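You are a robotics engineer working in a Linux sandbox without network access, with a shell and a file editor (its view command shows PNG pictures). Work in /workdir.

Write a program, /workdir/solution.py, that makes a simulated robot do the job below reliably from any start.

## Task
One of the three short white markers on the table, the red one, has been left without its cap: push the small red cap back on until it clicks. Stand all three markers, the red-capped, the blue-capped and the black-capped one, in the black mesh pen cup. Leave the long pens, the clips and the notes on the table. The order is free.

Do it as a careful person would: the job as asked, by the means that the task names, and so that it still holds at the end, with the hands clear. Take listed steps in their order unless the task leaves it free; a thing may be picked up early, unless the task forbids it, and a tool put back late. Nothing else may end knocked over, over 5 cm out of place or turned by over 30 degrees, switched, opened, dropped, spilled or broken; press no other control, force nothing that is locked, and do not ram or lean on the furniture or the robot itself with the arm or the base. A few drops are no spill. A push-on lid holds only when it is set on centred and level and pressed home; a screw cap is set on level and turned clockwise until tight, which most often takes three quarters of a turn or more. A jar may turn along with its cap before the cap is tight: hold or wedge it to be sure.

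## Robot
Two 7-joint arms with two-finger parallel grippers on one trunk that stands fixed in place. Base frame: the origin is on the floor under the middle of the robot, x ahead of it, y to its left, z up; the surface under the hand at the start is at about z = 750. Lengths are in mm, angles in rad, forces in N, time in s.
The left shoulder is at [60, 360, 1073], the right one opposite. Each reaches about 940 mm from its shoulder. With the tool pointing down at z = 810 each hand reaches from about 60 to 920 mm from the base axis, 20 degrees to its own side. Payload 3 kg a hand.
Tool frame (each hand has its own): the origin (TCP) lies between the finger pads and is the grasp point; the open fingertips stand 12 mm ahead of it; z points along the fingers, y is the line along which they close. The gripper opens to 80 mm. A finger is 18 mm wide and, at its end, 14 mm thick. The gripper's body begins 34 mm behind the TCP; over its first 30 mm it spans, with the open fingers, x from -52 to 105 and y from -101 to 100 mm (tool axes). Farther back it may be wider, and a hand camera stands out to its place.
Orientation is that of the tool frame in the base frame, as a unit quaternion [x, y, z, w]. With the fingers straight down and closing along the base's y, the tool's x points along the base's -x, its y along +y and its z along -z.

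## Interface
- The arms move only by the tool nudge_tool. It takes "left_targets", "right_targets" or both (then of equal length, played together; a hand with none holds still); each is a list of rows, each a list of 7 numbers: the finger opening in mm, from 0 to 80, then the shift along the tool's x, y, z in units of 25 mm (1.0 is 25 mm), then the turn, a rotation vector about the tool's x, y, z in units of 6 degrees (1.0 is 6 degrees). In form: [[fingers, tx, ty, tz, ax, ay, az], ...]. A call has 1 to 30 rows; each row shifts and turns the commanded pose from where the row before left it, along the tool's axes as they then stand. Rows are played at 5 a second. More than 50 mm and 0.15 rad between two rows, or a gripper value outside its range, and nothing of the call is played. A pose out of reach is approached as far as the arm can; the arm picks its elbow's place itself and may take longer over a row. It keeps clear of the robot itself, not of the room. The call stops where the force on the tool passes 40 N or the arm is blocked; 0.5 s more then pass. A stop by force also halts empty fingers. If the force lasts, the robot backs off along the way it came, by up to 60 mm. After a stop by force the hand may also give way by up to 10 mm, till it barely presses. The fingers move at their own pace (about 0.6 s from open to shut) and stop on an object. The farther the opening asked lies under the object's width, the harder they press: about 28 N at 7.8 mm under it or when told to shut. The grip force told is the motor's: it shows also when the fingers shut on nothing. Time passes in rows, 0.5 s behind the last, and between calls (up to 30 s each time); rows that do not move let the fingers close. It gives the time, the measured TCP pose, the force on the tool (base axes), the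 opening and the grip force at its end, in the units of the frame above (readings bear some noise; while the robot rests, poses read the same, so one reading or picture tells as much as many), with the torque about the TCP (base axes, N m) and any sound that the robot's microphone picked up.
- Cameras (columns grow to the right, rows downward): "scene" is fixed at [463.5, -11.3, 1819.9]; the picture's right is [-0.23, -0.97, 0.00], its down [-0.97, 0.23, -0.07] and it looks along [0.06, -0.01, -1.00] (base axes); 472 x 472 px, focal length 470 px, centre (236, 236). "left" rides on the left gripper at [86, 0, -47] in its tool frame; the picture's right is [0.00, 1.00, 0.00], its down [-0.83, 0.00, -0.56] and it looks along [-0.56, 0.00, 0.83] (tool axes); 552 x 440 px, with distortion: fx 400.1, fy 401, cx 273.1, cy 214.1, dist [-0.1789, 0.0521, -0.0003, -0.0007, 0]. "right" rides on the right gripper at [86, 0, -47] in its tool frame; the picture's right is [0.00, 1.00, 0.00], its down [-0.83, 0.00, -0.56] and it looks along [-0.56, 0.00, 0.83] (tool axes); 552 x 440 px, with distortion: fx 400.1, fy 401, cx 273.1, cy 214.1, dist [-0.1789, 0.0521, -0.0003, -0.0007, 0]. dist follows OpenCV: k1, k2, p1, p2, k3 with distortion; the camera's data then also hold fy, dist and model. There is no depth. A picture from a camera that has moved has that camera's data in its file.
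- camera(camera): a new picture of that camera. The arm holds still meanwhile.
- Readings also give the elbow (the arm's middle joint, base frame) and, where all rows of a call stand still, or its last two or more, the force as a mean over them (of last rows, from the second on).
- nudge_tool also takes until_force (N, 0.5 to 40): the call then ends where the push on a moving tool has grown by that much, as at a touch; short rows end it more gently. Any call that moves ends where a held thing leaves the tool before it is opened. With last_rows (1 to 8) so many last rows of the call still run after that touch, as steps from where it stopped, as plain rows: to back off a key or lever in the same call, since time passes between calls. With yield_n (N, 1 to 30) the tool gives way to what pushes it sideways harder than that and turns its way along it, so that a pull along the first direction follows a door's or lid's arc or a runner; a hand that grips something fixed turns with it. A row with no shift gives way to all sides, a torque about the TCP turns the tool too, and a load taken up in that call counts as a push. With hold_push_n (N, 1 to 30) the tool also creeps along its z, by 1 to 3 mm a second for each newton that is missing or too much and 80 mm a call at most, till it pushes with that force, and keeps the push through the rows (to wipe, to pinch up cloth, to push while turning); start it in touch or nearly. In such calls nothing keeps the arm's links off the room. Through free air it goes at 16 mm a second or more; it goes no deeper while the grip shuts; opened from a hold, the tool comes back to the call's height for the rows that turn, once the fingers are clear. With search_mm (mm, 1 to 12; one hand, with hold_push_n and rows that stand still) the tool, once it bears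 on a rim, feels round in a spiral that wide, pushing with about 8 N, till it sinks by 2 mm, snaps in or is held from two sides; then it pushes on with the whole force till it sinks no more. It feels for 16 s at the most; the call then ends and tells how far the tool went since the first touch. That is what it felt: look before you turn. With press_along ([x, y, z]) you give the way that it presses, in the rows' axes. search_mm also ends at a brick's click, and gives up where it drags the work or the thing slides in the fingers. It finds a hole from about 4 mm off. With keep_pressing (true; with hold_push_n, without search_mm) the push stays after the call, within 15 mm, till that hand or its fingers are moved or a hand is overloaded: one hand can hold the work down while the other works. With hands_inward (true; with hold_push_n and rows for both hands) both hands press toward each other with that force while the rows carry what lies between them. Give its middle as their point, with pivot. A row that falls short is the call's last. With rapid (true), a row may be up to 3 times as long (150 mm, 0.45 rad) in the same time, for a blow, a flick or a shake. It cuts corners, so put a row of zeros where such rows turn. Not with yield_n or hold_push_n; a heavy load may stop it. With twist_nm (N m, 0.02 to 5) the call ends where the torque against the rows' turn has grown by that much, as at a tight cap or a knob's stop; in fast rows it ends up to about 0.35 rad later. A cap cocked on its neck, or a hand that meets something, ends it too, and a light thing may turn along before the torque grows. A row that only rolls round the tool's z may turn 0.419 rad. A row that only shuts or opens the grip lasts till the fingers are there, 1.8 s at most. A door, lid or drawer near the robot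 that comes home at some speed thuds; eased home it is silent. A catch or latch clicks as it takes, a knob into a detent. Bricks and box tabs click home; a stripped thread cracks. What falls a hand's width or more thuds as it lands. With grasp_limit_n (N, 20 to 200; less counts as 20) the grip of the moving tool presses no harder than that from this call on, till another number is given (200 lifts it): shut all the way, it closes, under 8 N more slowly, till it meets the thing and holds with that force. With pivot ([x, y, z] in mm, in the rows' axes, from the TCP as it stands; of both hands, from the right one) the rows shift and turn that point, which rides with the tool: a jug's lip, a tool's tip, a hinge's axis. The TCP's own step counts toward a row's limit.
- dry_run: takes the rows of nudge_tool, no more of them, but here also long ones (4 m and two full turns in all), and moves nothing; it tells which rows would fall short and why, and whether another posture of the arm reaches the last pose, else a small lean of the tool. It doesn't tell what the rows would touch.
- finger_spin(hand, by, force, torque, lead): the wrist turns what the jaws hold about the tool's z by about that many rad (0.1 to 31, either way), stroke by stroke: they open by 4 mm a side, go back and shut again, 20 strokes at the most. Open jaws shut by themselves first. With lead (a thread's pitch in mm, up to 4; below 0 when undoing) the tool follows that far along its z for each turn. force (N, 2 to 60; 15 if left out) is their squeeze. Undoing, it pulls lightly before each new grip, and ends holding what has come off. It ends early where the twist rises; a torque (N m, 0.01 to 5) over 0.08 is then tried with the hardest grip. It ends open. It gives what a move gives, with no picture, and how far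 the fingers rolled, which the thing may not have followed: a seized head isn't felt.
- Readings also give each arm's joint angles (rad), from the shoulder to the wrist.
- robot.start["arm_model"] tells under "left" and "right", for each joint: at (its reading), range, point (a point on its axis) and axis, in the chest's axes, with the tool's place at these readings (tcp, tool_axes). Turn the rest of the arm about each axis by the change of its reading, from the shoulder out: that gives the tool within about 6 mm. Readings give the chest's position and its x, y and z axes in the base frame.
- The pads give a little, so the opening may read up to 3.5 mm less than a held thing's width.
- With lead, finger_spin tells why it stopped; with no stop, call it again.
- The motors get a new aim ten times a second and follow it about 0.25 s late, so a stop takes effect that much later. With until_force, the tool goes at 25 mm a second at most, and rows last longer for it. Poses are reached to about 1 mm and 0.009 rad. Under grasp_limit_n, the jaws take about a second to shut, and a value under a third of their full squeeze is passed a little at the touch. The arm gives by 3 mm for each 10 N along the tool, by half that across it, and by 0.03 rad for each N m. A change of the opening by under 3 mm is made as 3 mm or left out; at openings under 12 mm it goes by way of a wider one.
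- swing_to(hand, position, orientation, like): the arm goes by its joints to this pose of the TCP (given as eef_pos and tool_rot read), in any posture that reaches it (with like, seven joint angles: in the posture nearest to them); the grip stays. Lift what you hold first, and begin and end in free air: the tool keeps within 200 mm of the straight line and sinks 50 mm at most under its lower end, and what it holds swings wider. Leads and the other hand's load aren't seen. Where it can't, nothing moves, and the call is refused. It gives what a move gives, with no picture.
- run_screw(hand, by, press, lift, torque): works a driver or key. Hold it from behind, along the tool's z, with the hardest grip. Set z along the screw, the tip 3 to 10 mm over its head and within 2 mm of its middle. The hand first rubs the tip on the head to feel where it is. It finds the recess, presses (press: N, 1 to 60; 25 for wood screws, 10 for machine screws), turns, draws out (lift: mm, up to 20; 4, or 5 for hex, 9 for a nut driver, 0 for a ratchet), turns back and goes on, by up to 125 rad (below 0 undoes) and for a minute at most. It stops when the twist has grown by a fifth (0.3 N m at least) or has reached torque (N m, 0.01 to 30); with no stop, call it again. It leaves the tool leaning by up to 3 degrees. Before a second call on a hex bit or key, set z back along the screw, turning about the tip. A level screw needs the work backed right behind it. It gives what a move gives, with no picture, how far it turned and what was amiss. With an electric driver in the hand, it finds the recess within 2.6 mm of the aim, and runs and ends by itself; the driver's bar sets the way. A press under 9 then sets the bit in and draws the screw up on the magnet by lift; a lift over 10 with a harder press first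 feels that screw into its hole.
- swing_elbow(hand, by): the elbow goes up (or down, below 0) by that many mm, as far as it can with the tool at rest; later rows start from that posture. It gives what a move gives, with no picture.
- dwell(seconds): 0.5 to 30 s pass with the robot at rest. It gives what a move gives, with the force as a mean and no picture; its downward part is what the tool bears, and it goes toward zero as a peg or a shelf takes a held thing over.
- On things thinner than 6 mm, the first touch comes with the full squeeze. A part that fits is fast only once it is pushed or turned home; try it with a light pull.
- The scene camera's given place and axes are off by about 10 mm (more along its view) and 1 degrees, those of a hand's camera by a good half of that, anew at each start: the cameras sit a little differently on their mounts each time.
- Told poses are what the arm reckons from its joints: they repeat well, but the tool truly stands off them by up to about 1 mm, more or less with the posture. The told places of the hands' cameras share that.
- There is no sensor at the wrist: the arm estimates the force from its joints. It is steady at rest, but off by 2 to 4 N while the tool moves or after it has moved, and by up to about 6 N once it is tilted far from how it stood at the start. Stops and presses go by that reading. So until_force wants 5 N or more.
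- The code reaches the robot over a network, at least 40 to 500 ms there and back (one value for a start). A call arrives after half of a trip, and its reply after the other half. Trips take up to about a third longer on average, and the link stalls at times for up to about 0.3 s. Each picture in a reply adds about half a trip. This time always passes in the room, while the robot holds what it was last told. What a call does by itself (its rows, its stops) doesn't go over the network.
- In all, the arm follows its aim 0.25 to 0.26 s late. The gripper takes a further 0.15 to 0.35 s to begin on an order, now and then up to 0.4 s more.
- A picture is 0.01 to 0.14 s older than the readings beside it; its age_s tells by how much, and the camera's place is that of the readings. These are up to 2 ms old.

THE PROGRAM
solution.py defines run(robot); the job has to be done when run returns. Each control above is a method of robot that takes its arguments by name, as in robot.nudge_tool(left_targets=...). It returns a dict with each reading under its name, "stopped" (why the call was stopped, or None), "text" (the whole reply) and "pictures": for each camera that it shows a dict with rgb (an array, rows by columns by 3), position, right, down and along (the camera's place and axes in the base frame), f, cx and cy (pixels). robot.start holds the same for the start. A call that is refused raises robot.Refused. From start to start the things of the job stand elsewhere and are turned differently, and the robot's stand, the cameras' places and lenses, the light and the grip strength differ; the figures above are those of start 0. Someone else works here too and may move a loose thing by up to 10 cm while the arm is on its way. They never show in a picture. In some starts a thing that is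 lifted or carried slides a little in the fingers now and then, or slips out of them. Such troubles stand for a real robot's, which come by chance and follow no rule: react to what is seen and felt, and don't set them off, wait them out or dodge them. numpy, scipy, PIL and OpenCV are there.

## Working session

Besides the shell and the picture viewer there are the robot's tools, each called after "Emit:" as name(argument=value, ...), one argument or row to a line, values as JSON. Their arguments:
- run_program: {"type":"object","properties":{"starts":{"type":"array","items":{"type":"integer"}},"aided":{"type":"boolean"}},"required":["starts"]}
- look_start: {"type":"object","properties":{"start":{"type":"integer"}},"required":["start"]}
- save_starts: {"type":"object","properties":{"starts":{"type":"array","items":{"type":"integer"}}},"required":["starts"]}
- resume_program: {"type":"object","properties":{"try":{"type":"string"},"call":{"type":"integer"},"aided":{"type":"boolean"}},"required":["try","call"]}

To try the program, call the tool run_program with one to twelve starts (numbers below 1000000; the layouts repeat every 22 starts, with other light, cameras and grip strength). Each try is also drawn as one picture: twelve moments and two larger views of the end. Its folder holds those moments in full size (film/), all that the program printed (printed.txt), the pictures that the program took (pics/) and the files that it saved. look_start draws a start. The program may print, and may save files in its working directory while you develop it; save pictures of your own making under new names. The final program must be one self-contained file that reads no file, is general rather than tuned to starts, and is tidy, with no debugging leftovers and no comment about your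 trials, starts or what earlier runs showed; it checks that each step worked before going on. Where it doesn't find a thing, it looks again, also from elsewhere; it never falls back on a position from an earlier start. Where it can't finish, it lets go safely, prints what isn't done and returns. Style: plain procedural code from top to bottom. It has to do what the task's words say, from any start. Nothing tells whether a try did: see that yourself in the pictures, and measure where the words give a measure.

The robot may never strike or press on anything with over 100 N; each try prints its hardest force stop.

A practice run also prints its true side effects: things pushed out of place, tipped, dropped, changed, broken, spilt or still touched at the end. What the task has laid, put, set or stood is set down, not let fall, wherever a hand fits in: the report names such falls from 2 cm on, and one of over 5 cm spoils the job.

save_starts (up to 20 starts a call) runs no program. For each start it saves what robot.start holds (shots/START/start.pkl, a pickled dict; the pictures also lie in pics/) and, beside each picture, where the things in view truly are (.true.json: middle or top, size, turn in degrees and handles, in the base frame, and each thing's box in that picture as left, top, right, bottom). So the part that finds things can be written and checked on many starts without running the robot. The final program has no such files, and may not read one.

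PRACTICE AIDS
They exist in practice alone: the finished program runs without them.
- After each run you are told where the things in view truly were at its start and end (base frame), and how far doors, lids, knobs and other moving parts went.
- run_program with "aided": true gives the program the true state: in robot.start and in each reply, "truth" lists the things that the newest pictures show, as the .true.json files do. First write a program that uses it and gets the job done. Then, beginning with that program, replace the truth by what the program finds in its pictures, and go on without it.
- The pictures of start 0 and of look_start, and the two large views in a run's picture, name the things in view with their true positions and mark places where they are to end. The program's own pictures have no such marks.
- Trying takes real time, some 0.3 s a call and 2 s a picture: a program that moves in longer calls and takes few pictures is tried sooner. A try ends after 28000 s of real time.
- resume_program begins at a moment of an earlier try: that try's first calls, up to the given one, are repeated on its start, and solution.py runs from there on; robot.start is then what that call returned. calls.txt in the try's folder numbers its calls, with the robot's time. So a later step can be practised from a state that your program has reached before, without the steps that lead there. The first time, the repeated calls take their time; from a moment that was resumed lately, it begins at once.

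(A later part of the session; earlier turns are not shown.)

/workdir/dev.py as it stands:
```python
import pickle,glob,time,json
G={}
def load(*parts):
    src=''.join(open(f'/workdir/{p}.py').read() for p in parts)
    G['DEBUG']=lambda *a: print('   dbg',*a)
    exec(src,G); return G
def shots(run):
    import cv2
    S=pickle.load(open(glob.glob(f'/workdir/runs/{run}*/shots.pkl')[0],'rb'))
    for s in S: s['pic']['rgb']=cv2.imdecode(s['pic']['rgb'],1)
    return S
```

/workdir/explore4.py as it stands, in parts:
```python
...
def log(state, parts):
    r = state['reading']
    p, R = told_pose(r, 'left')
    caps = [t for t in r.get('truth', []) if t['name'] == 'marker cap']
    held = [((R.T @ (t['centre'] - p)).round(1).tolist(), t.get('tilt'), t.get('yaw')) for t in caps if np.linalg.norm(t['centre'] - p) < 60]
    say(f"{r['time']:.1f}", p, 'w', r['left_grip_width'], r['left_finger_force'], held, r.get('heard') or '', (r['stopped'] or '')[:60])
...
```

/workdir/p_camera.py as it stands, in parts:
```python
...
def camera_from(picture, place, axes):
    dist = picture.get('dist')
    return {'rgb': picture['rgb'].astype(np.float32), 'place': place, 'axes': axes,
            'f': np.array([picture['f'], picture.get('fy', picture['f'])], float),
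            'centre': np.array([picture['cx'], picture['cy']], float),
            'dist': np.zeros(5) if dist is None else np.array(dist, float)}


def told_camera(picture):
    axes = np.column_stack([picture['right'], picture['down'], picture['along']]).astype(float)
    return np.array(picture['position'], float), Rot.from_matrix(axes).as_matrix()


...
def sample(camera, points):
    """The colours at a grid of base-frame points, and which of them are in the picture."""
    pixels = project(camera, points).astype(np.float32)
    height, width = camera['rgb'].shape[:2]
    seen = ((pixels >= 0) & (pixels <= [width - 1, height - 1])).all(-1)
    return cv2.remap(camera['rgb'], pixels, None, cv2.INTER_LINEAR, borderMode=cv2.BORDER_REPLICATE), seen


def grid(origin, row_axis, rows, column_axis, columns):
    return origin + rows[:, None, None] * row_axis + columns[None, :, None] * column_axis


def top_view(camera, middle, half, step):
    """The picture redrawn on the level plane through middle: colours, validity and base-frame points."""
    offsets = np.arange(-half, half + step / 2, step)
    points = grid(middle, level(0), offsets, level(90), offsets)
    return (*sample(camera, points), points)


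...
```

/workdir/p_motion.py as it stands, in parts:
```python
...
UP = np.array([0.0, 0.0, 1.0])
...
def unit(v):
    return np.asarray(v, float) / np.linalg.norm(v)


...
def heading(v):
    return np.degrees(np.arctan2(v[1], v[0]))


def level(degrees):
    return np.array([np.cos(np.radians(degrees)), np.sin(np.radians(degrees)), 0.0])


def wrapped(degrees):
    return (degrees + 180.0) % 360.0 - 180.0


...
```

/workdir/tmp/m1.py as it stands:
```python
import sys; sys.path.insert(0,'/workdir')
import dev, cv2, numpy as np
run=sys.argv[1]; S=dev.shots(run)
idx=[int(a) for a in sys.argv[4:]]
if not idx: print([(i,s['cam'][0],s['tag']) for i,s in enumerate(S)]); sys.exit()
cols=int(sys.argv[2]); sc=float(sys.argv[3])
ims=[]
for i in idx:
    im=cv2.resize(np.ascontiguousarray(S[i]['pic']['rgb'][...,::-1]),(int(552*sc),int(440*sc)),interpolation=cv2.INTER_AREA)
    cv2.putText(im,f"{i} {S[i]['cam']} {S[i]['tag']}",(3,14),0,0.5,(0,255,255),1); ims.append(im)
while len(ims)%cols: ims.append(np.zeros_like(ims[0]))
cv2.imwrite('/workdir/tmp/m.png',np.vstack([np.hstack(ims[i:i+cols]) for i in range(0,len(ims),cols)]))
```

View /workdir/tmp/m.png

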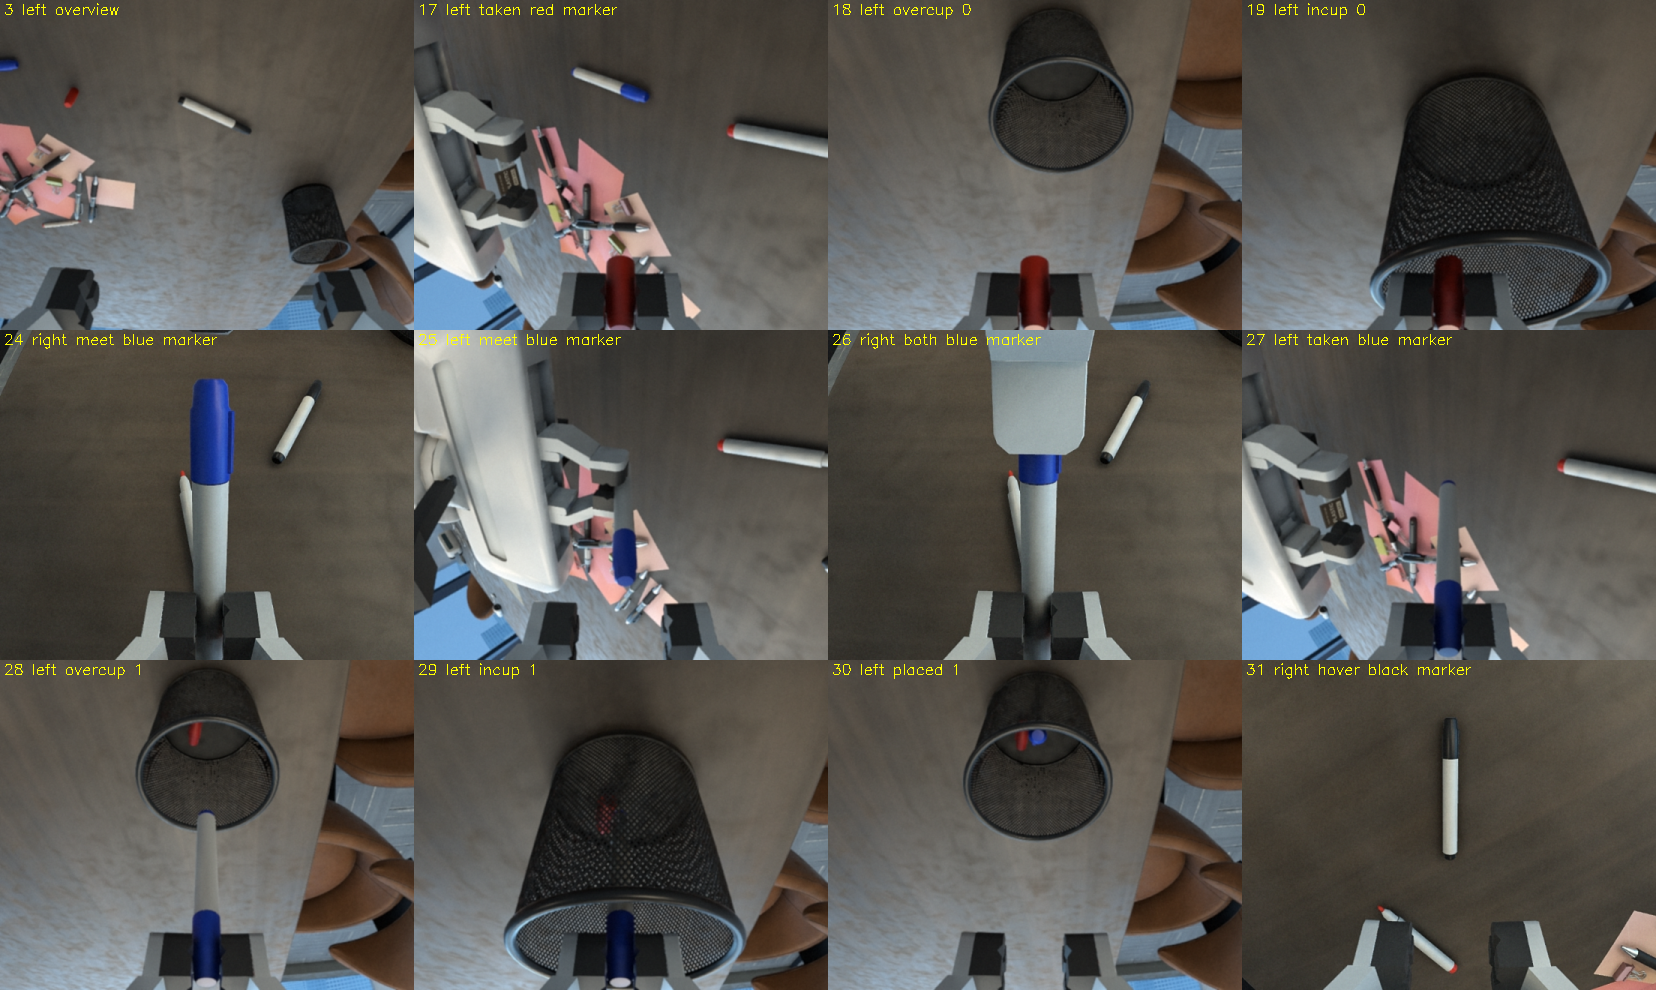

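```bash
cd /workdir; cat > p_marker.py <<'EOF'


# ---------------------------------------------------------------- finding markers

TABLE = 750.0
CAP_LENGTH, CAP_RADIUS = 26.0, 5.5
BARE_LENGTH, BARREL_END, CAPPED_LENGTH = 91.0, 73.0, 99.0
INK = {'red': (0.8, 0.2, 0.15), 'blue': (0.15, 0.2, 0.75), 'black': (0.17, 0.17, 0.17)}
KINDS = (('red', False), ('red', True), ('blue', True), ('black', True))


def white_bars(camera, middle, half, step):
    """Places and headings of narrow white bars on the table, the clearest first."""
    colours, seen, points = top_view(camera, np.r_[middle[:2], TABLE + 5.0], half, step)
    white = np.where(seen, np.log(colours.min(-1) + 10.0), np.nan).astype(np.float32)
    size, flank = white.shape[0], int(round(9.0 / step))
    best, best_heading = np.zeros((size, size), np.float32), np.zeros((size, size))
    for degrees in range(0, 180, 4):
        turn = cv2.getRotationMatrix2D(((size - 1) / 2, (size - 1) / 2), -degrees, 1.0)
        turn[:, 2] += size // 4
        upright = cv2.warpAffine(white, turn, (size * 3 // 2,) * 2, borderValue=np.nan)
        ridge = upright - np.maximum(np.roll(upright, flank, 1), np.roll(upright, -flank, 1))
        ridge = cv2.blur(np.nan_to_num(ridge), (int(4.0 / step) | 1, int(12.0 / step) | 1))
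        ridge = cv2.erode(ridge, np.ones((int(42.0 / step) | 1, 1), np.uint8))
        ridge = cv2.warpAffine(ridge, turn, (size, size), flags=cv2.INTER_LINEAR | cv2.WARP_INVERSE_MAP)
        best_heading[ridge > best] = degrees
        best = np.maximum(best, ridge)
    bars = []
    while best.max() > 0.12 and len(bars) < 12:
        peak = np.unravel_index(np.argmax(best), best.shape)
        bars.append((points[peak], level(best_heading[peak])))
        offsets = points - points[peak]
        best[(np.abs(offsets @ bars[-1][1]) < 50.0) & (np.abs(offsets @ np.cross(UP, bars[-1][1])) < 8.0)] = 0.0
    return bars


def centre_line(camera, place, direction):
    """Moves a rough line onto the middle of the white barrel under it."""
    along, across = np.arange(-24.0, 24.1, 1.0), np.arange(-12.0, 12.01, 0.25)
    for _ in range(2):
        side = np.cross(UP, direction)
        white = np.log(sample(camera, grid(place, direction, along, side, across))[0].min(-1) + 10.0)
        rise = gaussian_filter1d(gaussian_filter1d(white, 3.0, axis=1, order=1), 2.0, axis=0)
        middles = across[20:-20][np.argmax(rise[:, :-40] - rise[:, 40:], axis=1)]
        slope, offset = least_squares(lambda line: np.polyval(line, along) - middles, [0.0, np.median(middles)],
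                                      loss='soft_l1', f_scale=0.25).x
        place, direction = place + offset * side, unit(direction + slope * side)
    return place, direction


def marker_drawing(colour, capped, along, across, blur):
    """A marker seen from the side, its rear end at along = 0: where it covers, and its colours there."""
    if capped:
        radius = np.interp(along, [0, 1, 72.9, 73, 92, CAPPED_LENGTH], [4, 5, 5, 5.5, 5.5, 3.7], -1, -1)
    else:
        radius = np.interp(along, [0, 1, 72.9, 73, 81, 86, BARE_LENGTH], [4, 5, 5, 4, 4, 2, 0.8], -1, -1)
    cover = np.clip(radius[:, None] - np.abs(across) + 0.5, 0.0, 1.0)[..., None]
    white = (along > 5.0) & (along < (BARREL_END if capped else 86.0))
    paint = cover * np.where(white[:, None], 1.0, INK[colour])[:, None]
    return (cv2.GaussianBlur(layer.astype(np.float32), (0, 0), blur) for layer in (cover * np.ones(3), paint))


def identify_marker(camera, place, direction):
    """Compares the bar at this line with drawings of the markers and gives the one that fits best."""
    along, across = np.arange(-80.0, 80.1, 1.0), np.arange(-10.0, 10.1, 1.0)
    blur = 0.8 * np.linalg.norm(place - camera['place']) / camera['f'][0] + 0.2
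    fits = []
    for way in (direction, -direction):
        strip, seen = sample(camera, grid(place, way, along, np.cross(UP, way), across))
        strip = strip / np.median(strip[60:101, 8:13], axis=(0, 1))
        ground = np.where((across < 0)[:, None], strip[:, :1], strip[:, -1:])
        for colour, capped in KINDS:
            cover, paint = marker_drawing(colour, capped, np.arange(-60.0, 160.1, 1.0), across, blur)
            starts = np.arange(-60, -15)
            errors = []
            for start in starts:
                rows = np.clip(along - start + 60, 0, 220).astype(int)
                drawn = paint[rows] + (1.0 - cover[rows]) * ground
                errors.append(np.sum(((strip - drawn) ** 2 - (strip - ground) ** 2)[seen]))
            k = int(np.clip(np.argmin(errors), 1, len(starts) - 2))
            curve = max(errors[k - 1] - 2 * errors[k] + errors[k + 1], 1e-6)
            start = starts[k] + np.clip(0.5 * (errors[k - 1] - errors[k + 1]) / curve, -1.0, 1.0)
            fits.append({'colour': colour, 'capped': capped, 'rear': place + start * way, 'direction': way,
                         'fit': -errors[k] / np.sum((strip - ground)[seen] ** 2), 'whole': bool(seen[
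                             int(start + 80):int(start + 80 + CAPPED_LENGTH), 10].all())})
    fits.sort(key=lambda fit: -fit['fit'])
    fits[0]['second'] = (fits[1]['colour'], fits[1]['capped'], round(float(fits[1]['fit']), 2))
    return fits[0]


def find_markers(camera, middle, half, step):
    return [identify_marker(camera, *centre_line(camera, *bar)) for bar in white_bars(camera, middle, half, step)]
EOF
cat > tmp/t_marker.py <<'EOF'
import sys; sys.path.insert(0,'/workdir')
import dev, pickle, json, time, numpy as np
G=dev.load('p_motion','p_camera','p_marker'); globals().update(G)
np.set_printoptions(precision=1,suppress=True,linewidth=200)
for k in range(20):
    s=pickle.load(open(f'/workdir/shots/{k}/start.pkl','rb'))
    tr=json.load(open(f'/workdir/shots/{k}/pics/000_scene.true.json'))
    tr=tr if isinstance(tr,list) else tr.get('things',tr)
    T={t['name'].split()[0]:t for t in tr if t['name'].endswith(' marker')}
    p=s['pictures']['scene']; cam=camera_from(p,*told_camera(p))
    t0=time.time(); F=find_markers(cam,np.array([640.,0]),400,2.0)
    out=[]
    for f in F:
        c=f['rear']+45.5*f['direction']
        near=[n for n,t in T.items() if np.linalg.norm(c[:2]-t['centre'][:2])<45]
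        if near:
            t=T[near[0]]; ok=near[0]==f['colour'] and f['capped']==(near[0]!='red')
            out.append(f"{'' if ok else '!!'}{near[0]}:{f['colour'][:3]}{int(f['capped'])} {f['fit']:.2f} e{np.linalg.norm(c[:2]-t['centre'][:2]):.0f} a{wrapped(heading(f['direction'])-t['yaw']-90):.0f}")
        elif f['fit']>0.3: out.append(f"[{f['colour'][:3]} {f['fit']:.2f} {c[:2].round()}]")
    print(k,list(T),f'{time.time()-t0:.1f}s',len(F),' | '.join(out))
EOF
python tmp/t_marker.py
```

```text
0 ['red', 'blue', 'black'] 0.5s 9 [red 0.54 [ 358. -372.]] | black:bla1 0.96 e10 a0 | blue:blu1 0.96 e9 a0 | red:red0 0.89 e12 a-0 | [red 0.54 [ 342. -382.]] | [red 0.76 [ 772. -288.]] | [blu 0.48 [694. -55.]]
1 ['red', 'blue', 'black'] 0.4s 8 red:red0 0.93 e37 a0 | blue:blu1 0.95 e29 a-0 | black:bla1 0.97 e28 a0 | [red 0.80 [ 327. -293.]] | [red 0.56 [ 346. -286.]] | [blu 0.59 [721. -82.]] | [red 0.69 [ 700. -319.]]
2 ['red', 'blue', 'black'] 0.6s 12 blue:blu1 0.77 e18 a-0 | black:bla1 0.91 e13 a0 | red:red0 0.80 e19 a1 | [red 0.45 [ 617. -303.]] | [red 0.68 [ 622. -232.]] | [bla 0.44 [645. -49.]] | [red 0.34 [ 603. -325.]] | [red 0.73 [289. -85.]]
3 ['red', 'blue', 'black'] 0.5s 11 [red 0.49 [ 400. -345.]] | black:bla1 0.92 e2 a-1 | [red 0.50 [ 431. -332.]] | blue:blu1 0.90 e3 a-0 | red:red0 0.62 e7 a-1 | [red 0.79 [ 774. -320.]] | [red 0.38 [950. 279.]] | [bla 0.53 [ 769. -279.]] | [bla 0.55 [949. 266.]] | [bla 0.50 [ 646. -118.]]
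4 ['red', 'blue', 'black'] 0.4s 7 red:red0 0.89 e11 a-1 | blue:blu1 0.95 e15 a-1 | black:bla1 0.94 e14 a-1 | [red 0.63 [ 407. -298.]] | [bla 0.63 [ 409. -271.]] | [bla 0.48 [649. -60.]] | [red 0.40 [ 613. -364.]]
5 ['red', 'blue', 'black'] 0.5s 10 [red 0.58 [ 374. -366.]] | blue:blu1 0.95 e11 a-1 | black:bla1 0.96 e13 a-1 | red:red0 0.88 e17 a-1 | [red 0.55 [ 393. -356.]] | [bla 0.79 [ 753. -278.]] | [red 0.77 [ 756. -316.]] | [red 0.80 [778. 377.]] | [blu 0.52 [700. -79.]] | red:red0 0.18 e41 a47
6 ['red', 'blue', 'black'] 0.4s 7 black:bla1 0.93 e20 a1 | blue:blu1 0.87 e23 a0 | red:red0 0.82 e26 a1 | [bla 0.50 [720. -69.]] | !!red:red1 0.28 e41 a43
7 ['red', 'blue', 'black'] 0.5s 9 blue:blu1 0.91 e18 a1 | black:bla1 0.92 e12 a1 | red:red0 0.89 e22 a1 | [red 0.40 [ 895. -309.]] | [red 0.42 [ 893. -288.]] | [blu 0.46 [661. -19.]] | [red 0.40 [811. 132.]]
8 ['red', 'blue', 'black'] 0.3s 5 red:red0 0.87 e18 a-1 | blue:blu1 0.96 e19 a-2 | black:bla1 0.97 e13 a-2 | [blu 0.55 [ 680. -119.]]
9 ['red', 'blue', 'black'] 0.3s 6 red:red0 0.88 e32 a-0 | black:bla1 0.96 e34 a-1 | blue:blu1 0.96 e31 a-1 | [red 0.51 [407. 281.]] | [bla 0.43 [715. -91.]]
10 ['red', 'blue', 'black'] 0.6s 11 black:bla1 0.96 e14 a1 | blue:blu1 0.94 e18 a1 | red:red0 0.76 e15 a2 | [blu 0.47 [ 710. -119.]] | [red 0.60 [ 286. -288.]] | [bla 0.64 [496. 308.]] | red:red0 0.34 e41 a42 | [red 0.69 [530. 293.]] | [bla 0.51 [ 390. -200.]]
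11 ['red', 'blue', 'black'] 0.5s 9 black:bla1 0.94 e7 a-1 | red:red0 0.85 e14 a-1 | blue:blu1 0.94 e8 a-0 | [red 0.57 [415. 377.]] | [red 0.68 [259. 389.]] | [bla 0.47 [685. -14.]]
12 ['red', 'blue', 'black'] 0.4s 6 red:red0 0.91 e6 a0 | !!black:red0 0.85 e6 a-0 | blue:blu1 0.95 e7 a1 | [red 0.80 [267. 109.]]
13 ['red', 'blue', 'black'] 0.5s 9 red:red0 0.86 e11 a0 | blue:blu1 0.98 e9 a0 | black:bla1 0.97 e11 a-0 | [red 0.62 [ 272. -235.]] | [red 0.43 [ 665. -318.]] | [bla 0.49 [686. -14.]]
14 ['red', 'blue', 'black'] 0.3s 5 red:red0 0.91 e6 a-1 | black:bla1 0.97 e8 a-1 | blue:blu1 0.97 e5 a-2 | [blu 0.56 [ 703. -115.]] | [red 0.31 [ 782. -161.]]
15 ['red', 'blue', 'black'] 0.4s 6 [red 0.54 [ 511. -295.]] | black:bla1 0.96 e35 a-2 | blue:blu1 0.94 e33 a-0 | [red 0.57 [ 538. -283.]] | [red 0.87 [ 898. -251.]] | red:red0 0.76 e27 a-1
16 ['red', 'blue', 'black'] 0.5s 10 red:red0 0.86 e27 a1 | black:bla1 0.98 e20 a0 | blue:blu1 0.98 e22 a1 | [red 0.71 [ 423. -337.]] | [red 0.74 [ 430. -292.]] | [red 0.36 [ 793. -375.]] | [red 0.47 [ 644. -385.]]
17 ['red', 'blue', 'black'] 0.5s 9 black:bla1 0.96 e9 a1 | blue:blu1 0.95 e8 a1 | red:red0 0.87 e11 a0 | [red 0.87 [753. 313.]] | [red 0.51 [ 252. -360.]] | [red 0.70 [751. 271.]] | [red 0.35 [ 776. -332.]] | [bla 0.57 [645.  -5.]]
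18 ['red', 'blue', 'black'] 0.4s 6 blue:blu1 0.87 e22 a1 | black:bla1 0.95 e17 a1 | red:red0 0.86 e25 a1 | [red 0.75 [ 293. -304.]] | [bla 0.55 [710. -79.]] | [red 0.66 [ 695. -235.]]
19 ['red', 'blue', 'black'] 0.4s 8 red:red0 0.91 e26 a-1 | black:bla1 0.97 e27 a-0 | blue:blu1 0.94 e27 a-0 | [red 0.53 [672. -55.]] | [red 0.33 [ 628. -386.]]
```

```bash
cd /workdir; cat > tmp/common.py <<'EOF'
import sys; sys.path.insert(0,'/workdir')
import dev, pickle, json, time, numpy as np, cv2
np.set_printoptions(precision=1,suppress=True,linewidth=200)
def setup(*parts):
    G=dev.load('p_motion','p_camera',*parts); return G
def mounts(G,run,start,S):
    s=pickle.load(open(f'/workdir/shots/{start}/start.pkl','rb')); M={}
    for h in ('left','right'):
        pads=[x for x in S if x['tag']=='pads' and x['cam']==h][0]
        m0=G['told_mount'](s,h)
        M[h]=G['fit_mount']([(s['pictures'][h],80.),(pads['pic'],24.)],m0)
    return M
def cam_of(G,x,M):
    if x['cam']=='scene': return G['camera_from'](x['pic'],*G['told_camera'](x['pic']))
    return G['camera_from'](x['pic'],*G['mounted'](x['told'][x['cam']],M[x['cam']]))
EOF
cat > tmp/t_marker2.py <<'EOF'
from common import *
G=setup('p_marker'); globals().update(G)
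for st in (1,7,11,14):
    S=dev.shots(f'007_start{st}/'[:-1]+'/' if 0 else f'007_start{st}' if st!=1 else '007_start1'); M=mounts(G,None,st,S)
    for i,x in enumerate(S):
        w=x['tag'].split()
        if w[0] in('hover','low') and w[-1]=='marker':
            t=x['true'][w[1]+' marker']; cam=cam_of(G,x,M); t0=time.time()
            F=find_markers(cam,np.array(t['centre'],float),150,1.0)
            out=[]
            for f in F:
                e=f['rear']+45.5*f['direction']-t['centre']
                if np.linalg.norm(e)<25:
                    d=level(t['yaw']+90)
                    out.append(f"{f['colour']}{int(f['capped'])} {f['fit']:.2f} {f['second']} along {e@d:.1f} side {e@np.cross(UP,d):.1f} ang {wrapped(heading(f['direction'])-t['yaw']-90):.1f} {f['whole']}")
                elif f['fit']>.3: out.append(f"[{f['colour']}{int(f['capped'])} {f['fit']:.2f} {e[:2].round()} {f['whole']}]")
            print(st,i,x['tag'],f'{time.time()-t0:.1f}s',' | '.join(out))
EOF
sed -i "s#glob.glob(f'/workdir/runs/{run}\*/shots.pkl')\[0\]#sorted(glob.glob(f'/workdir/runs/{run}*/shots.pkl'),key=len)[0]#" dev.py; cat dev.py | grep glob; cd tmp; python t_marker2.py
```

```text
import pickle,glob,time,json
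    S=pickle.load(open(sorted(glob.glob(f'/workdir/runs/{run}*/shots.pkl'),key=len)[0],'rb'))
   dbg [ 6.1  0.3 -0.9  0.  -0.4 -0.6 -0.6] 0.05152616202788174 [np.float64(-0.01), np.float64(0.02), np.float64(-0.05)]
   dbg [-1.7 -1.4  2.   0.2 -0.4 -0.3 -0.4] 0.03836546759387771 [np.float64(0.03), np.float64(-0.01), np.float64(-0.22)]
1 4 hover red marker 0.2s red0 0.85 ('red', False, 0.81) along -1.2 side -0.4 ang 0.0 True | [red0 0.79 [ 110. -117.] False]
1 5 low red marker 0.2s red0 0.82 ('red', False, 0.78) along -1.4 side -0.0 ang -0.1 True | [red0 0.75 [ 70. -63.] False]
1 21 hover blue marker 0.2s blue1 0.91 ('black', True, 0.8) along -1.0 side -0.4 ang 0.0 True | [red0 0.77 [  77. -141.] False] | [red0 0.80 [ -72. -140.] False]
1 22 low blue marker 0.2s blue1 0.88 ('black', True, 0.77) along -1.4 side -0.2 ang 0.1 True | [black1 0.73 [ 51. -79.] False] | [black1 0.77 [-49. -80.] False]
1 31 hover black marker 0.2s black1 0.93 ('black', True, 0.92) along -1.5 side -0.4 ang 0.0 True | [red0 0.55 [-81. -94.] True] | [red0 0.71 [-130.  -84.] False]
1 32 low black marker 0.2s black1 0.87 ('black', True, 0.86) along -1.8 side -0.1 ang 0.0 True | [black1 0.75 [  4. -94.] False] | [black1 0.75 [-81. -46.] False]
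   dbg [-5.8  5.9  9.2 -0.1 -0.   0.3 -0.4] 0.04776732740286782 [np.float64(-0.01), np.float64(-0.01), np.float64(-0.05)]
   dbg [ 5.7  2.5 -9.9  1.3  0.1  0.4 -0.4] 0.1033285266766153 [np.float64(0.04), np.float64(-0.02), np.float64(-0.2)]
7 4 hover red marker 0.2s red0 0.88 ('red', False, 0.82) along 0.6 side -0.0 ang -0.1 True | [red0 0.71 [  97. -110.] True]
7 5 low red marker 0.2s red0 0.83 ('red', False, 0.79) along -1.6 side 0.1 ang -0.1 True | [red0 0.46 [ 67. -58.] False] | [red0 0.45 [-30. -76.] False]
7 21 hover blue marker 0.2s blue1 0.91 ('black', True, 0.79) along -0.1 side -0.2 ang 0.1 True | [red0 0.70 [  63. -132.] True] | [red0 0.80 [ -73. -133.] True]
7 22 low blue marker 0.2s blue1 0.87 ('black', True, 0.74) along -1.8 side -0.3 ang -0.0 True | [blue1 0.44 [ 57. -83.] False]
7 31 hover black marker 0.2s black1 0.90 ('black', True, 0.87) along 1.0 side 0.4 ang -0.1 True | [red0 0.79 [-129.  -78.] True] | [red0 0.70 [ -12. -147.] True]
7 32 low black marker 0.2s black1 0.87 ('black', True, 0.85) along -1.3 side 0.4 ang 0.0 True | [blue1 0.54 [  8. -99.] False]
   dbg [-3.   0.3  2.5  0.1  0.3  0.2 -0.4] 0.0564875657996734 [np.float64(-0.0), np.float64(-0.02), np.float64(-0.17)]
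   dbg [-3.1  0.   7.1 -0.   0.8 -0.4 -0.4] 0.0545415290846023 [np.float64(-0.01), np.float64(-0.01), np.float64(-0.12)]
11 4 hover red marker 0.2s red0 0.85 ('red', False, 0.81) along -0.9 side 0.5 ang -0.1 True | [red0 0.85 [ 113. -124.] False]
11 5 low red marker 0.2s red0 0.82 ('red', False, 0.77) along -0.8 side 0.8 ang -0.1 True | [black1 0.59 [-29. -62.] False] | [red0 0.80 [ 71. -64.] False]
11 17 hover blue marker 0.2s blue1 0.90 ('black', True, 0.78) along -1.4 side 0.5 ang -0.0 True | [red0 0.79 [  78. -149.] False] | [red0 0.84 [ -78. -150.] False]
11 18 low blue marker 0.2s blue1 0.88 ('black', True, 0.77) along -1.5 side 0.8 ang 0.0 True | [black1 0.81 [-51. -81.] False] | [black1 0.81 [ 50. -81.] False]
11 27 hover black marker 0.2s black1 0.90 ('black', True, 0.89) along -1.9 side 1.1 ang -0.4 True | [red0 0.84 [-142.  -88.] False]
11 28 low black marker 0.2s black1 0.85 ('black', True, 0.84) along -2.0 side 0.4 ang 0.0 True | [black1 0.81 [  2. -97.] False] | [black1 0.81 [-85. -46.] False]
   dbg [-7.3  0.9  1.5  0.9  0.4 -0.  -0.2] 0.11716555674131329 [np.float64(0.08), np.float64(-0.04), np.float64(-0.43)]
   dbg [-0.3  0.9  6.4  1.1  0.   0.1 -0.4] 0.13542840057076155 [np.float64(0.1), np.float64(-0.03), np.float64(-0.24)]
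14 4 hover red marker 0.2s red0 0.87 ('red', False, 0.83) along -1.2 side 0.4 ang 0.0 True | [red0 0.89 [ 114. -126.] False]
14 5 low red marker 0.1s red0 0.82 ('red', False, 0.78) along -3.0 side 0.3 ang -0.1 True
14 17 hover blue marker 0.2s [red0 0.95 [ -2. -97.] True] | black1 0.76 ('blue', True, 0.75) along -14.8 side -0.4 ang -180.0 True | [red0 0.89 [ -78. -151.] False] | [red0 0.83 [  75. -152.] False]
14 18 low blue marker 0.1s blue1 0.74 ('black', True, 0.73) along -2.9 side -0.2 ang 0.1 True
14 27 hover black marker 0.2s black1 0.95 ('black', True, 0.94) along -0.2 side -0.7 ang 0.0 True | [black1 0.86 [-144.  -92.] False]
14 28 low black marker 0.1s black1 0.93 ('black', True, 0.92) along -2.0 side -0.9 ang 0.3 True
```

```bash
cd /workdir; python tmp/m1.py 007_start14 3 1 17 18 27 14 15 16 4 24 26
```

```text
(no output)
```

View /workdir/tmp/m.png

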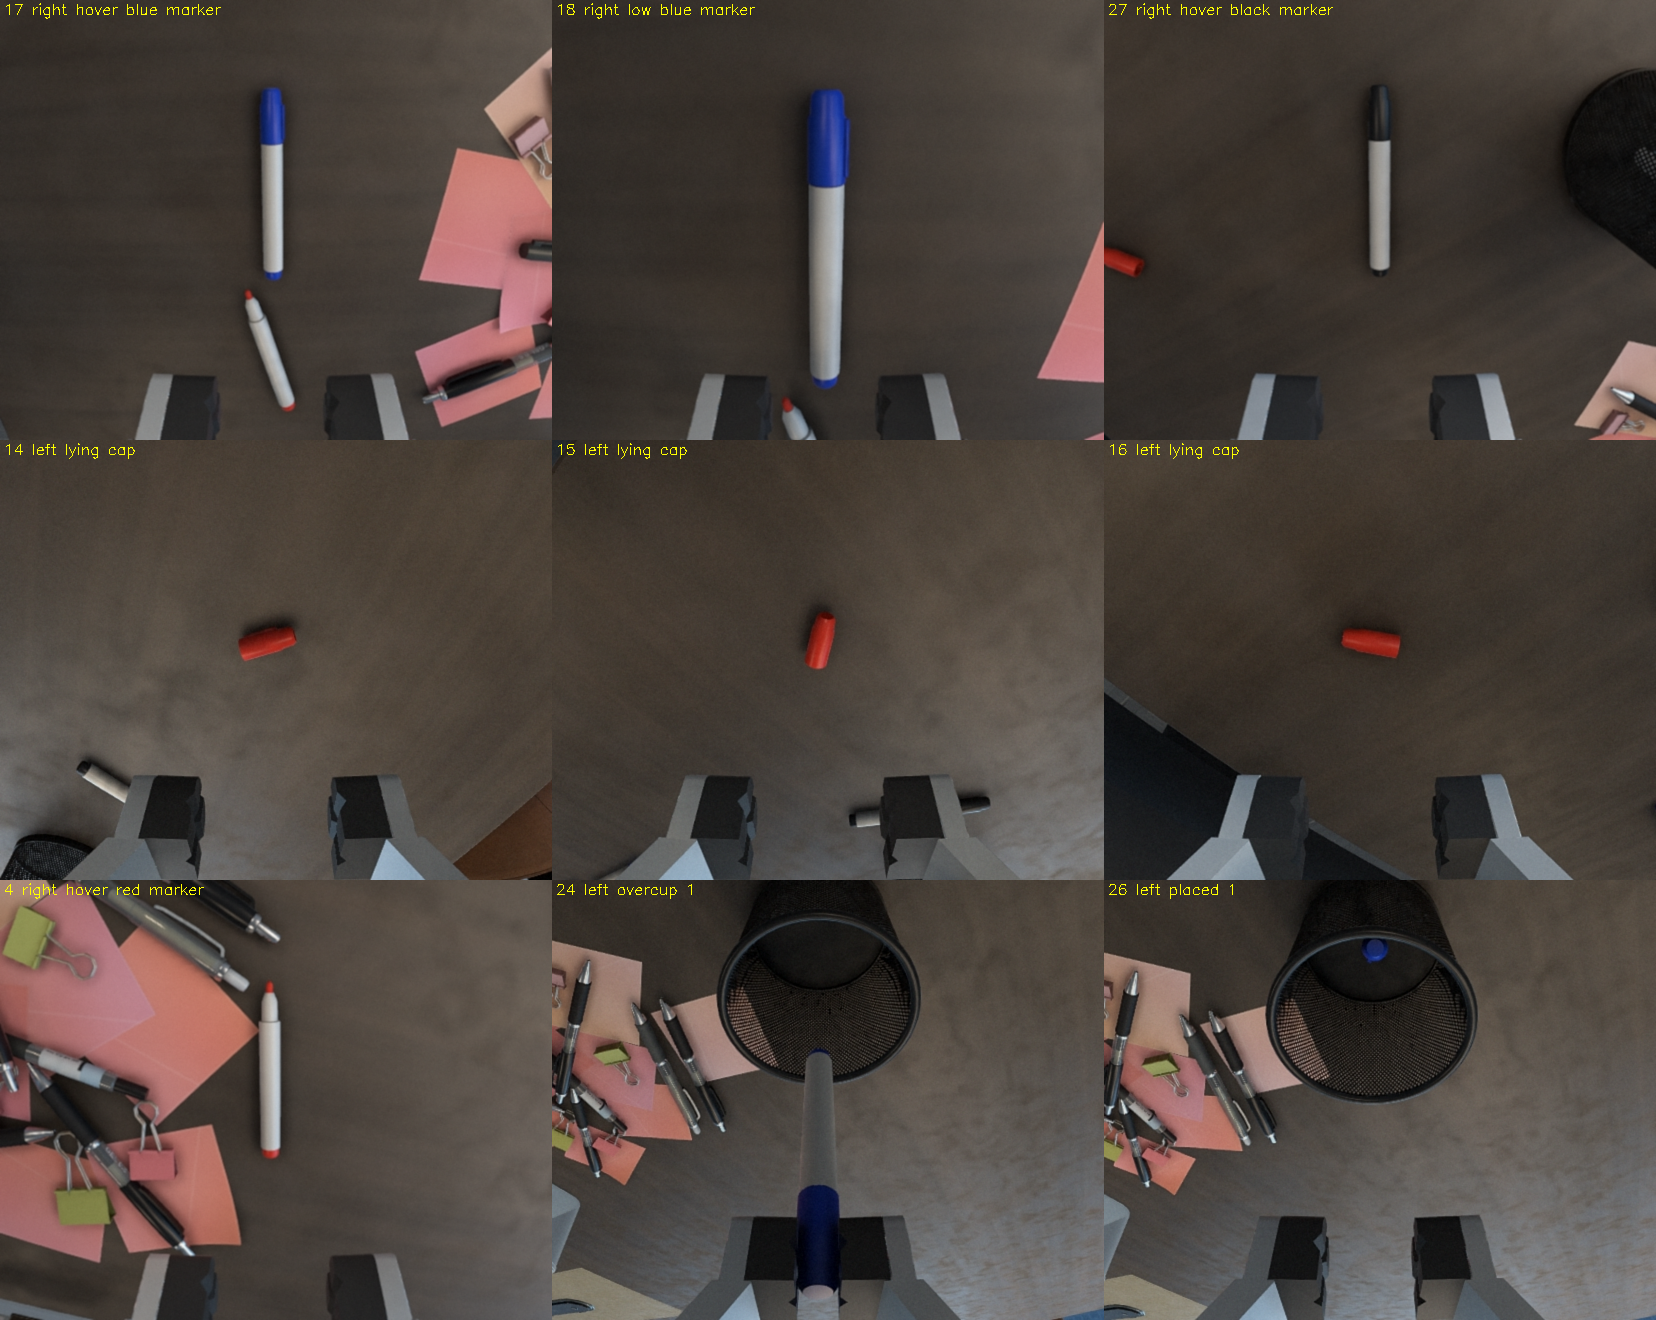

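```bash
cd /workdir; python - <<'EOF'
s=open('p_marker.py').read()
a=s.index('def identify_marker'); b=s.index('def find_markers')
s=s[:a]+'''def tones(colours):
    """Lightness, redness and blueness, from colours in which the barrel's white is 1."""
    return np.log(colours + 0.06) @ np.array([[0.3, 1.0, 0.0], [0.3, -1.0, -1.0], [0.3, 0.0, 1.0]])


def identify_marker(camera, place, direction):
    """Compares the bar at this line with drawings of the markers and gives the one that fits best."""
    along, across = np.arange(-80.0, 80.1, 1.0), np.arange(-9.0, 9.1, 1.0)
    starts = np.arange(-60, -15)
    rows = (along - starts[:, None] + 70).astype(int)
    blur = 0.8 * np.linalg.norm(place - camera['place']) / camera['f'][0] + 0.2
    fits = []
    for way in (direction, -direction):
        strip, seen = sample(camera, grid(place, way, along, np.cross(UP, way), across))
        strip = strip / np.median(strip[60:101, 7:12], axis=(0, 1))
        ground = np.where((across < 0)[:, None], strip[:, :1], strip[:, -1:])
        plain = seen * np.sum((tones(strip) - tones(ground)) ** 2, axis=-1)
        for colour, capped in KINDS:
            cover, paint = marker_drawing(colour, capped, np.arange(-70.0, 141.0), across, blur)
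            drawn = paint[rows] + (1.0 - cover[rows]) * ground
            errors = np.sum(seen * np.sum((tones(strip) - tones(drawn)) ** 2, axis=-1), axis=(1, 2))
            k = int(np.clip(np.argmin(errors), 1, len(starts) - 2))
            curve = max(errors[k - 1] - 2 * errors[k] + errors[k + 1], 1e-6)
            start = starts[k] + np.clip(0.5 * (errors[k - 1] - errors[k + 1]) / curve, -1.0, 1.0)
            body = (along > start - 4.0) & (along < start + (CAPPED_LENGTH if capped else BARE_LENGTH) + 4.0)
            fits.append({'colour': colour, 'capped': capped, 'rear': place + start * way, 'direction': way,
                         'error': errors[k], 'whole': bool(seen[body, 9].all()),
                         'fit': (plain.sum() - errors[k]) / max(plain[body].sum(), 1e-6)})
    fits.sort(key=lambda fit: fit['error'])
    fits[0]['second'] = (fits[1]['colour'], fits[1]['capped'], round(float(fits[1]['fit']), 2))
    return fits[0]


'''+s[b:]
s=s.replace("INK = {'red': (0.8, 0.2, 0.15), 'blue': (0.15, 0.2, 0.75), 'black': (0.17, 0.17, 0.17)}","INK = {'red': (0.8, 0.24, 0.19), 'blue': (0.18, 0.23, 0.72), 'black': (0.18, 0.18, 0.18)}")
open('p_marker.py','w').write(s)
EOF
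cd tmp; python t_marker2.py | grep -v dbg | cut -c1-200; cd ..; python tmp/t_marker.py | cut -c1-250 | sed "s/\['red', 'blue', 'black'\]//"
```

```text
1 4 hover red marker 0.2s red0 0.89 ('red', False, 0.8) along -1.2 side -0.4 ang 0.0 True | [red0 0.73 [ 110. -117.] False]
1 5 low red marker 0.2s red0 0.86 ('red', False, 0.78) along -1.8 side -0.0 ang -0.1 True | [red0 0.75 [ 67. -59.] False]
1 21 hover blue marker 0.2s blue1 0.89 ('black', True, 0.61) along -0.8 side -0.4 ang 0.0 True | [red0 0.74 [  77. -141.] False] | [red0 0.77 [ -72. -140.] False]
1 22 low blue marker 0.2s blue1 0.88 ('black', True, 0.58) along -1.4 side -0.2 ang 0.1 True | [black1 0.73 [ 50. -78.] False] | [black1 0.77 [-49. -79.] False]
1 31 hover black marker 0.2s black1 0.89 ('black', True, 0.87) along -1.4 side -0.4 ang 0.0 True | [red0 0.58 [-81. -94.] True] | [red0 0.71 [-131.  -85.] False]
1 32 low black marker 0.2s black1 0.85 ('black', True, 0.85) along -1.8 side -0.1 ang 0.0 True | [black1 0.74 [  4. -93.] False] | [black1 0.76 [-81. -45.] False]
7 4 hover red marker 0.2s red0 0.89 ('red', False, 0.81) along 0.8 side -0.0 ang -0.1 True | [red0 0.64 [  98. -113.] True]
7 5 low red marker 0.2s red0 0.88 ('red', False, 0.79) along -1.5 side 0.1 ang -0.1 True | [red0 0.73 [ 67. -58.] False] | [red0 0.52 [-30. -71.] False]
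7 21 hover blue marker 0.2s blue1 0.89 ('black', True, 0.6) along 0.1 side -0.2 ang 0.1 True | [red0 0.66 [  63. -132.] True] | [red0 0.73 [ -73. -132.] True]
7 22 low blue marker 0.2s blue1 0.87 ('black', True, 0.55) along -1.7 side -0.3 ang -0.0 True | [red0 0.63 [ 56. -81.] False]
7 31 hover black marker 0.2s black1 0.87 ('black', True, 0.83) along 1.1 side 0.4 ang -0.1 True | [red0 0.76 [-129.  -78.] True] | [red0 0.67 [ -12. -146.] True]
7 32 low black marker 0.2s black1 0.85 ('black', True, 0.82) along -1.3 side 0.4 ang 0.0 True | [black1 0.66 [  8. -96.] False]
11 4 hover red marker 0.2s red0 0.89 ('red', False, 0.8) along -0.8 side 0.5 ang -0.1 True | [red0 0.90 [ 113. -123.] False]
11 5 low red marker 0.2s red0 0.85 ('red', False, 0.76) along -1.1 side 0.8 ang -0.1 True | [black1 0.73 [-29. -74.] False] | [red0 0.77 [ 67. -58.] False]
11 17 hover blue marker 0.2s blue1 0.88 ('black', True, 0.59) along -1.2 side 0.5 ang -0.0 True | [red0 0.81 [  76. -142.] False] | [red0 0.83 [ -77. -149.] False]
11 18 low blue marker 0.2s blue1 0.86 ('black', True, 0.7) along -1.5 side 0.8 ang 0.0 True | [black1 0.79 [-51. -81.] False] | [black1 0.77 [ 50. -81.] False]
11 27 hover black marker 0.2s black1 0.88 ('black', True, 0.85) along -1.9 side 1.1 ang -0.4 True | [red0 0.83 [-141.  -88.] False]
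11 28 low black marker 0.3s black1 0.83 ('black', True, 0.83) along -2.1 side 0.4 ang 0.0 True | [black1 0.79 [  3. -96.] False] | [black1 0.80 [-85. -46.] False]
14 4 hover red marker 0.2s red0 0.91 ('red', False, 0.83) along -1.1 side 0.4 ang 0.0 True | [red0 0.93 [ 114. -125.] False]
14 5 low red marker 0.2s red0 0.88 ('red', False, 0.8) along -3.2 side 0.3 ang -0.1 True
14 17 hover blue marker 0.3s [red0 0.94 [ -2. -97.] True] | blue1 0.91 ('black', True, 0.73) along -1.0 side -0.4 ang 0.0 True | [black1 0.92 [ -78. -150.] False] | [black1 0.89 [  74. -151.] False]
14 18 low blue marker 0.1s blue1 0.87 ('black', True, 0.68) along -2.7 side -0.2 ang 0.1 True
14 27 hover black marker 0.2s black1 0.92 ('black', True, 0.9) along -0.2 side -0.7 ang 0.0 True | [black1 0.93 [-144.  -91.] False]
14 28 low black marker 0.2s black1 0.92 ('black', True, 0.9) along -2.0 side -0.9 ang 0.3 True
0  0.7s 9 [red 0.70 [ 358. -372.]] | black:bla1 0.95 e10 a0 | blue:blu1 0.94 e9 a0 | red:red0 0.95 e12 a-0 | [red 0.73 [ 345. -380.]] | [red 0.78 [ 772. -286.]] | [red 0.66 [699. -56.]]
1  0.8s 8 red:red0 0.94 e37 a0 | blue:blu1 0.95 e28 a-0 | black:bla1 0.97 e28 a0 | [red 0.78 [ 325. -294.]] | [red 0.79 [ 346. -286.]] | [red 0.78 [730. -85.]] | [red 0.69 [ 700. -316.]]
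2  0.9s 12 blue:blu1 0.83 e18 a-0 | black:bla1 0.85 e13 a0 | red:red0 0.82 e19 a1 | [red 0.43 [ 617. -304.]] | [red 0.75 [ 622. -232.]] | [bla 0.45 [644. -49.]] | [red 0.42 [ 590. -337.]] | [red 0.74 [289. -85.]] | [bla 0.33 [
3  0.9s 11 [red 0.57 [ 401. -345.]] | black:bla1 0.91 e2 a-1 | [red 0.59 [ 430. -332.]] | blue:blu1 0.90 e3 a-0 | red:red0 0.85 e7 a-1 | [red 0.82 [ 774. -322.]] | [red 0.42 [950. 281.]] | [bla 0.57 [ 770. -280.]] | [bla 0.56 
4  0.6s 7 red:red0 0.91 e11 a-1 | blue:blu1 0.93 e15 a-1 | black:bla1 0.89 e14 a-1 | [red 0.67 [ 407. -302.]] | [bla 0.58 [ 409. -272.]] | [bla 0.61 [649. -60.]]
5  0.9s 10 [red 0.76 [ 374. -366.]] | blue:blu1 0.93 e11 a-1 | black:bla1 0.95 e13 a-1 | red:red0 0.93 e17 a-1 | [red 0.73 [ 391. -357.]] | [bla 0.79 [ 753. -278.]] | [red 0.85 [ 756. -313.]] | [red 0.80 [778. 373.]] | [red 0.
6  0.6s 7 black:bla1 0.92 e20 a1 | blue:blu1 0.90 e23 a0 | red:red0 0.89 e26 a1 | [bla 0.59 [719. -69.]] | red:red0 0.29 e40 a43
7  0.8s 9 blue:blu1 0.89 e18 a1 | black:bla1 0.87 e12 a1 | red:red0 0.92 e22 a1 | [red 0.57 [ 892. -286.]] | [red 0.44 [669. -21.]] | [red 0.47 [811. 133.]]
8  0.5s 5 red:red0 0.95 e18 a-1 | blue:blu1 0.95 e19 a-2 | black:bla1 0.96 e13 a-2 | [red 0.68 [ 686. -121.]]
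9  0.6s 6 red:red0 0.92 e32 a-0 | black:bla1 0.93 e34 a-1 | blue:blu1 0.95 e31 a-1 | [red 0.57 [407. 282.]] | [red 0.44 [716. -92.]]
10  0.9s 11 black:bla1 0.94 e14 a1 | blue:blu1 0.93 e18 a1 | red:red0 0.88 e15 a2 | [red 0.57 [ 710. -119.]] | [red 0.81 [ 283. -288.]] | [bla 0.76 [497. 307.]] | red:red0 0.32 e43 a42 | [red 0.72 [530. 287.]] | [bla 0.40 [ 39
11  0.8s 9 black:bla1 0.90 e7 a-1 | red:red0 0.91 e14 a-1 | blue:blu1 0.93 e8 a-0 | [red 0.55 [415. 378.]] | [red 0.65 [263. 388.]] | [bla 0.48 [685. -14.]]
12  0.5s 6 red:red0 0.95 e6 a0 | !!black:red0 0.90 e5 a-0 | blue:blu1 0.93 e7 a1 | [red 0.83 [270. 108.]]
13  0.8s 9 red:red0 0.93 e11 a0 | blue:blu1 0.96 e9 a0 | black:bla1 0.95 e11 a-0 | [red 0.65 [ 272. -243.]] | [red 0.33 [ 665. -318.]] | [bla 0.57 [686. -14.]]
14  0.5s 5 red:red0 0.95 e6 a-1 | black:bla1 0.96 e8 a-1 | blue:blu1 0.95 e5 a-2 | [red 0.71 [ 709. -116.]] | [red 0.37 [ 782. -162.]]
15  0.5s 6 [red 0.72 [ 511. -295.]] | black:bla1 0.95 e35 a-2 | blue:blu1 0.93 e33 a-0 | [red 0.70 [ 517. -292.]] | [red 0.85 [ 898. -254.]] | red:red0 0.91 e27 a-1
16  0.7s 10 red:red0 0.94 e27 a1 | black:bla1 0.96 e20 a0 | blue:blu1 0.96 e22 a1 | [red 0.82 [ 423. -342.]] | [red 0.38 [ 673. -343.]] | [red 0.84 [ 430. -293.]]
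17  0.7s 9 black:bla1 0.95 e9 a1 | blue:blu1 0.94 e8 a1 | red:red0 0.91 e11 a0 | [red 0.89 [753. 313.]] | [red 0.70 [ 252. -360.]] | [red 0.69 [749. 267.]] | [red 0.75 [649.  -6.]]
18  0.5s 6 blue:blu1 0.91 e22 a1 | black:bla1 0.94 e17 a1 | red:red0 0.89 e25 a1 | [red 0.83 [ 292. -305.]] | [bla 0.69 [709. -79.]] | [red 0.73 [ 695. -254.]]
19  0.7s 8 red:red0 0.96 e26 a-1 | black:bla1 0.96 e27 a-0 | blue:blu1 0.96 e27 a-0 | [red 0.66 [675. -56.]] | [red 0.32 [ 651. -362.]]
```

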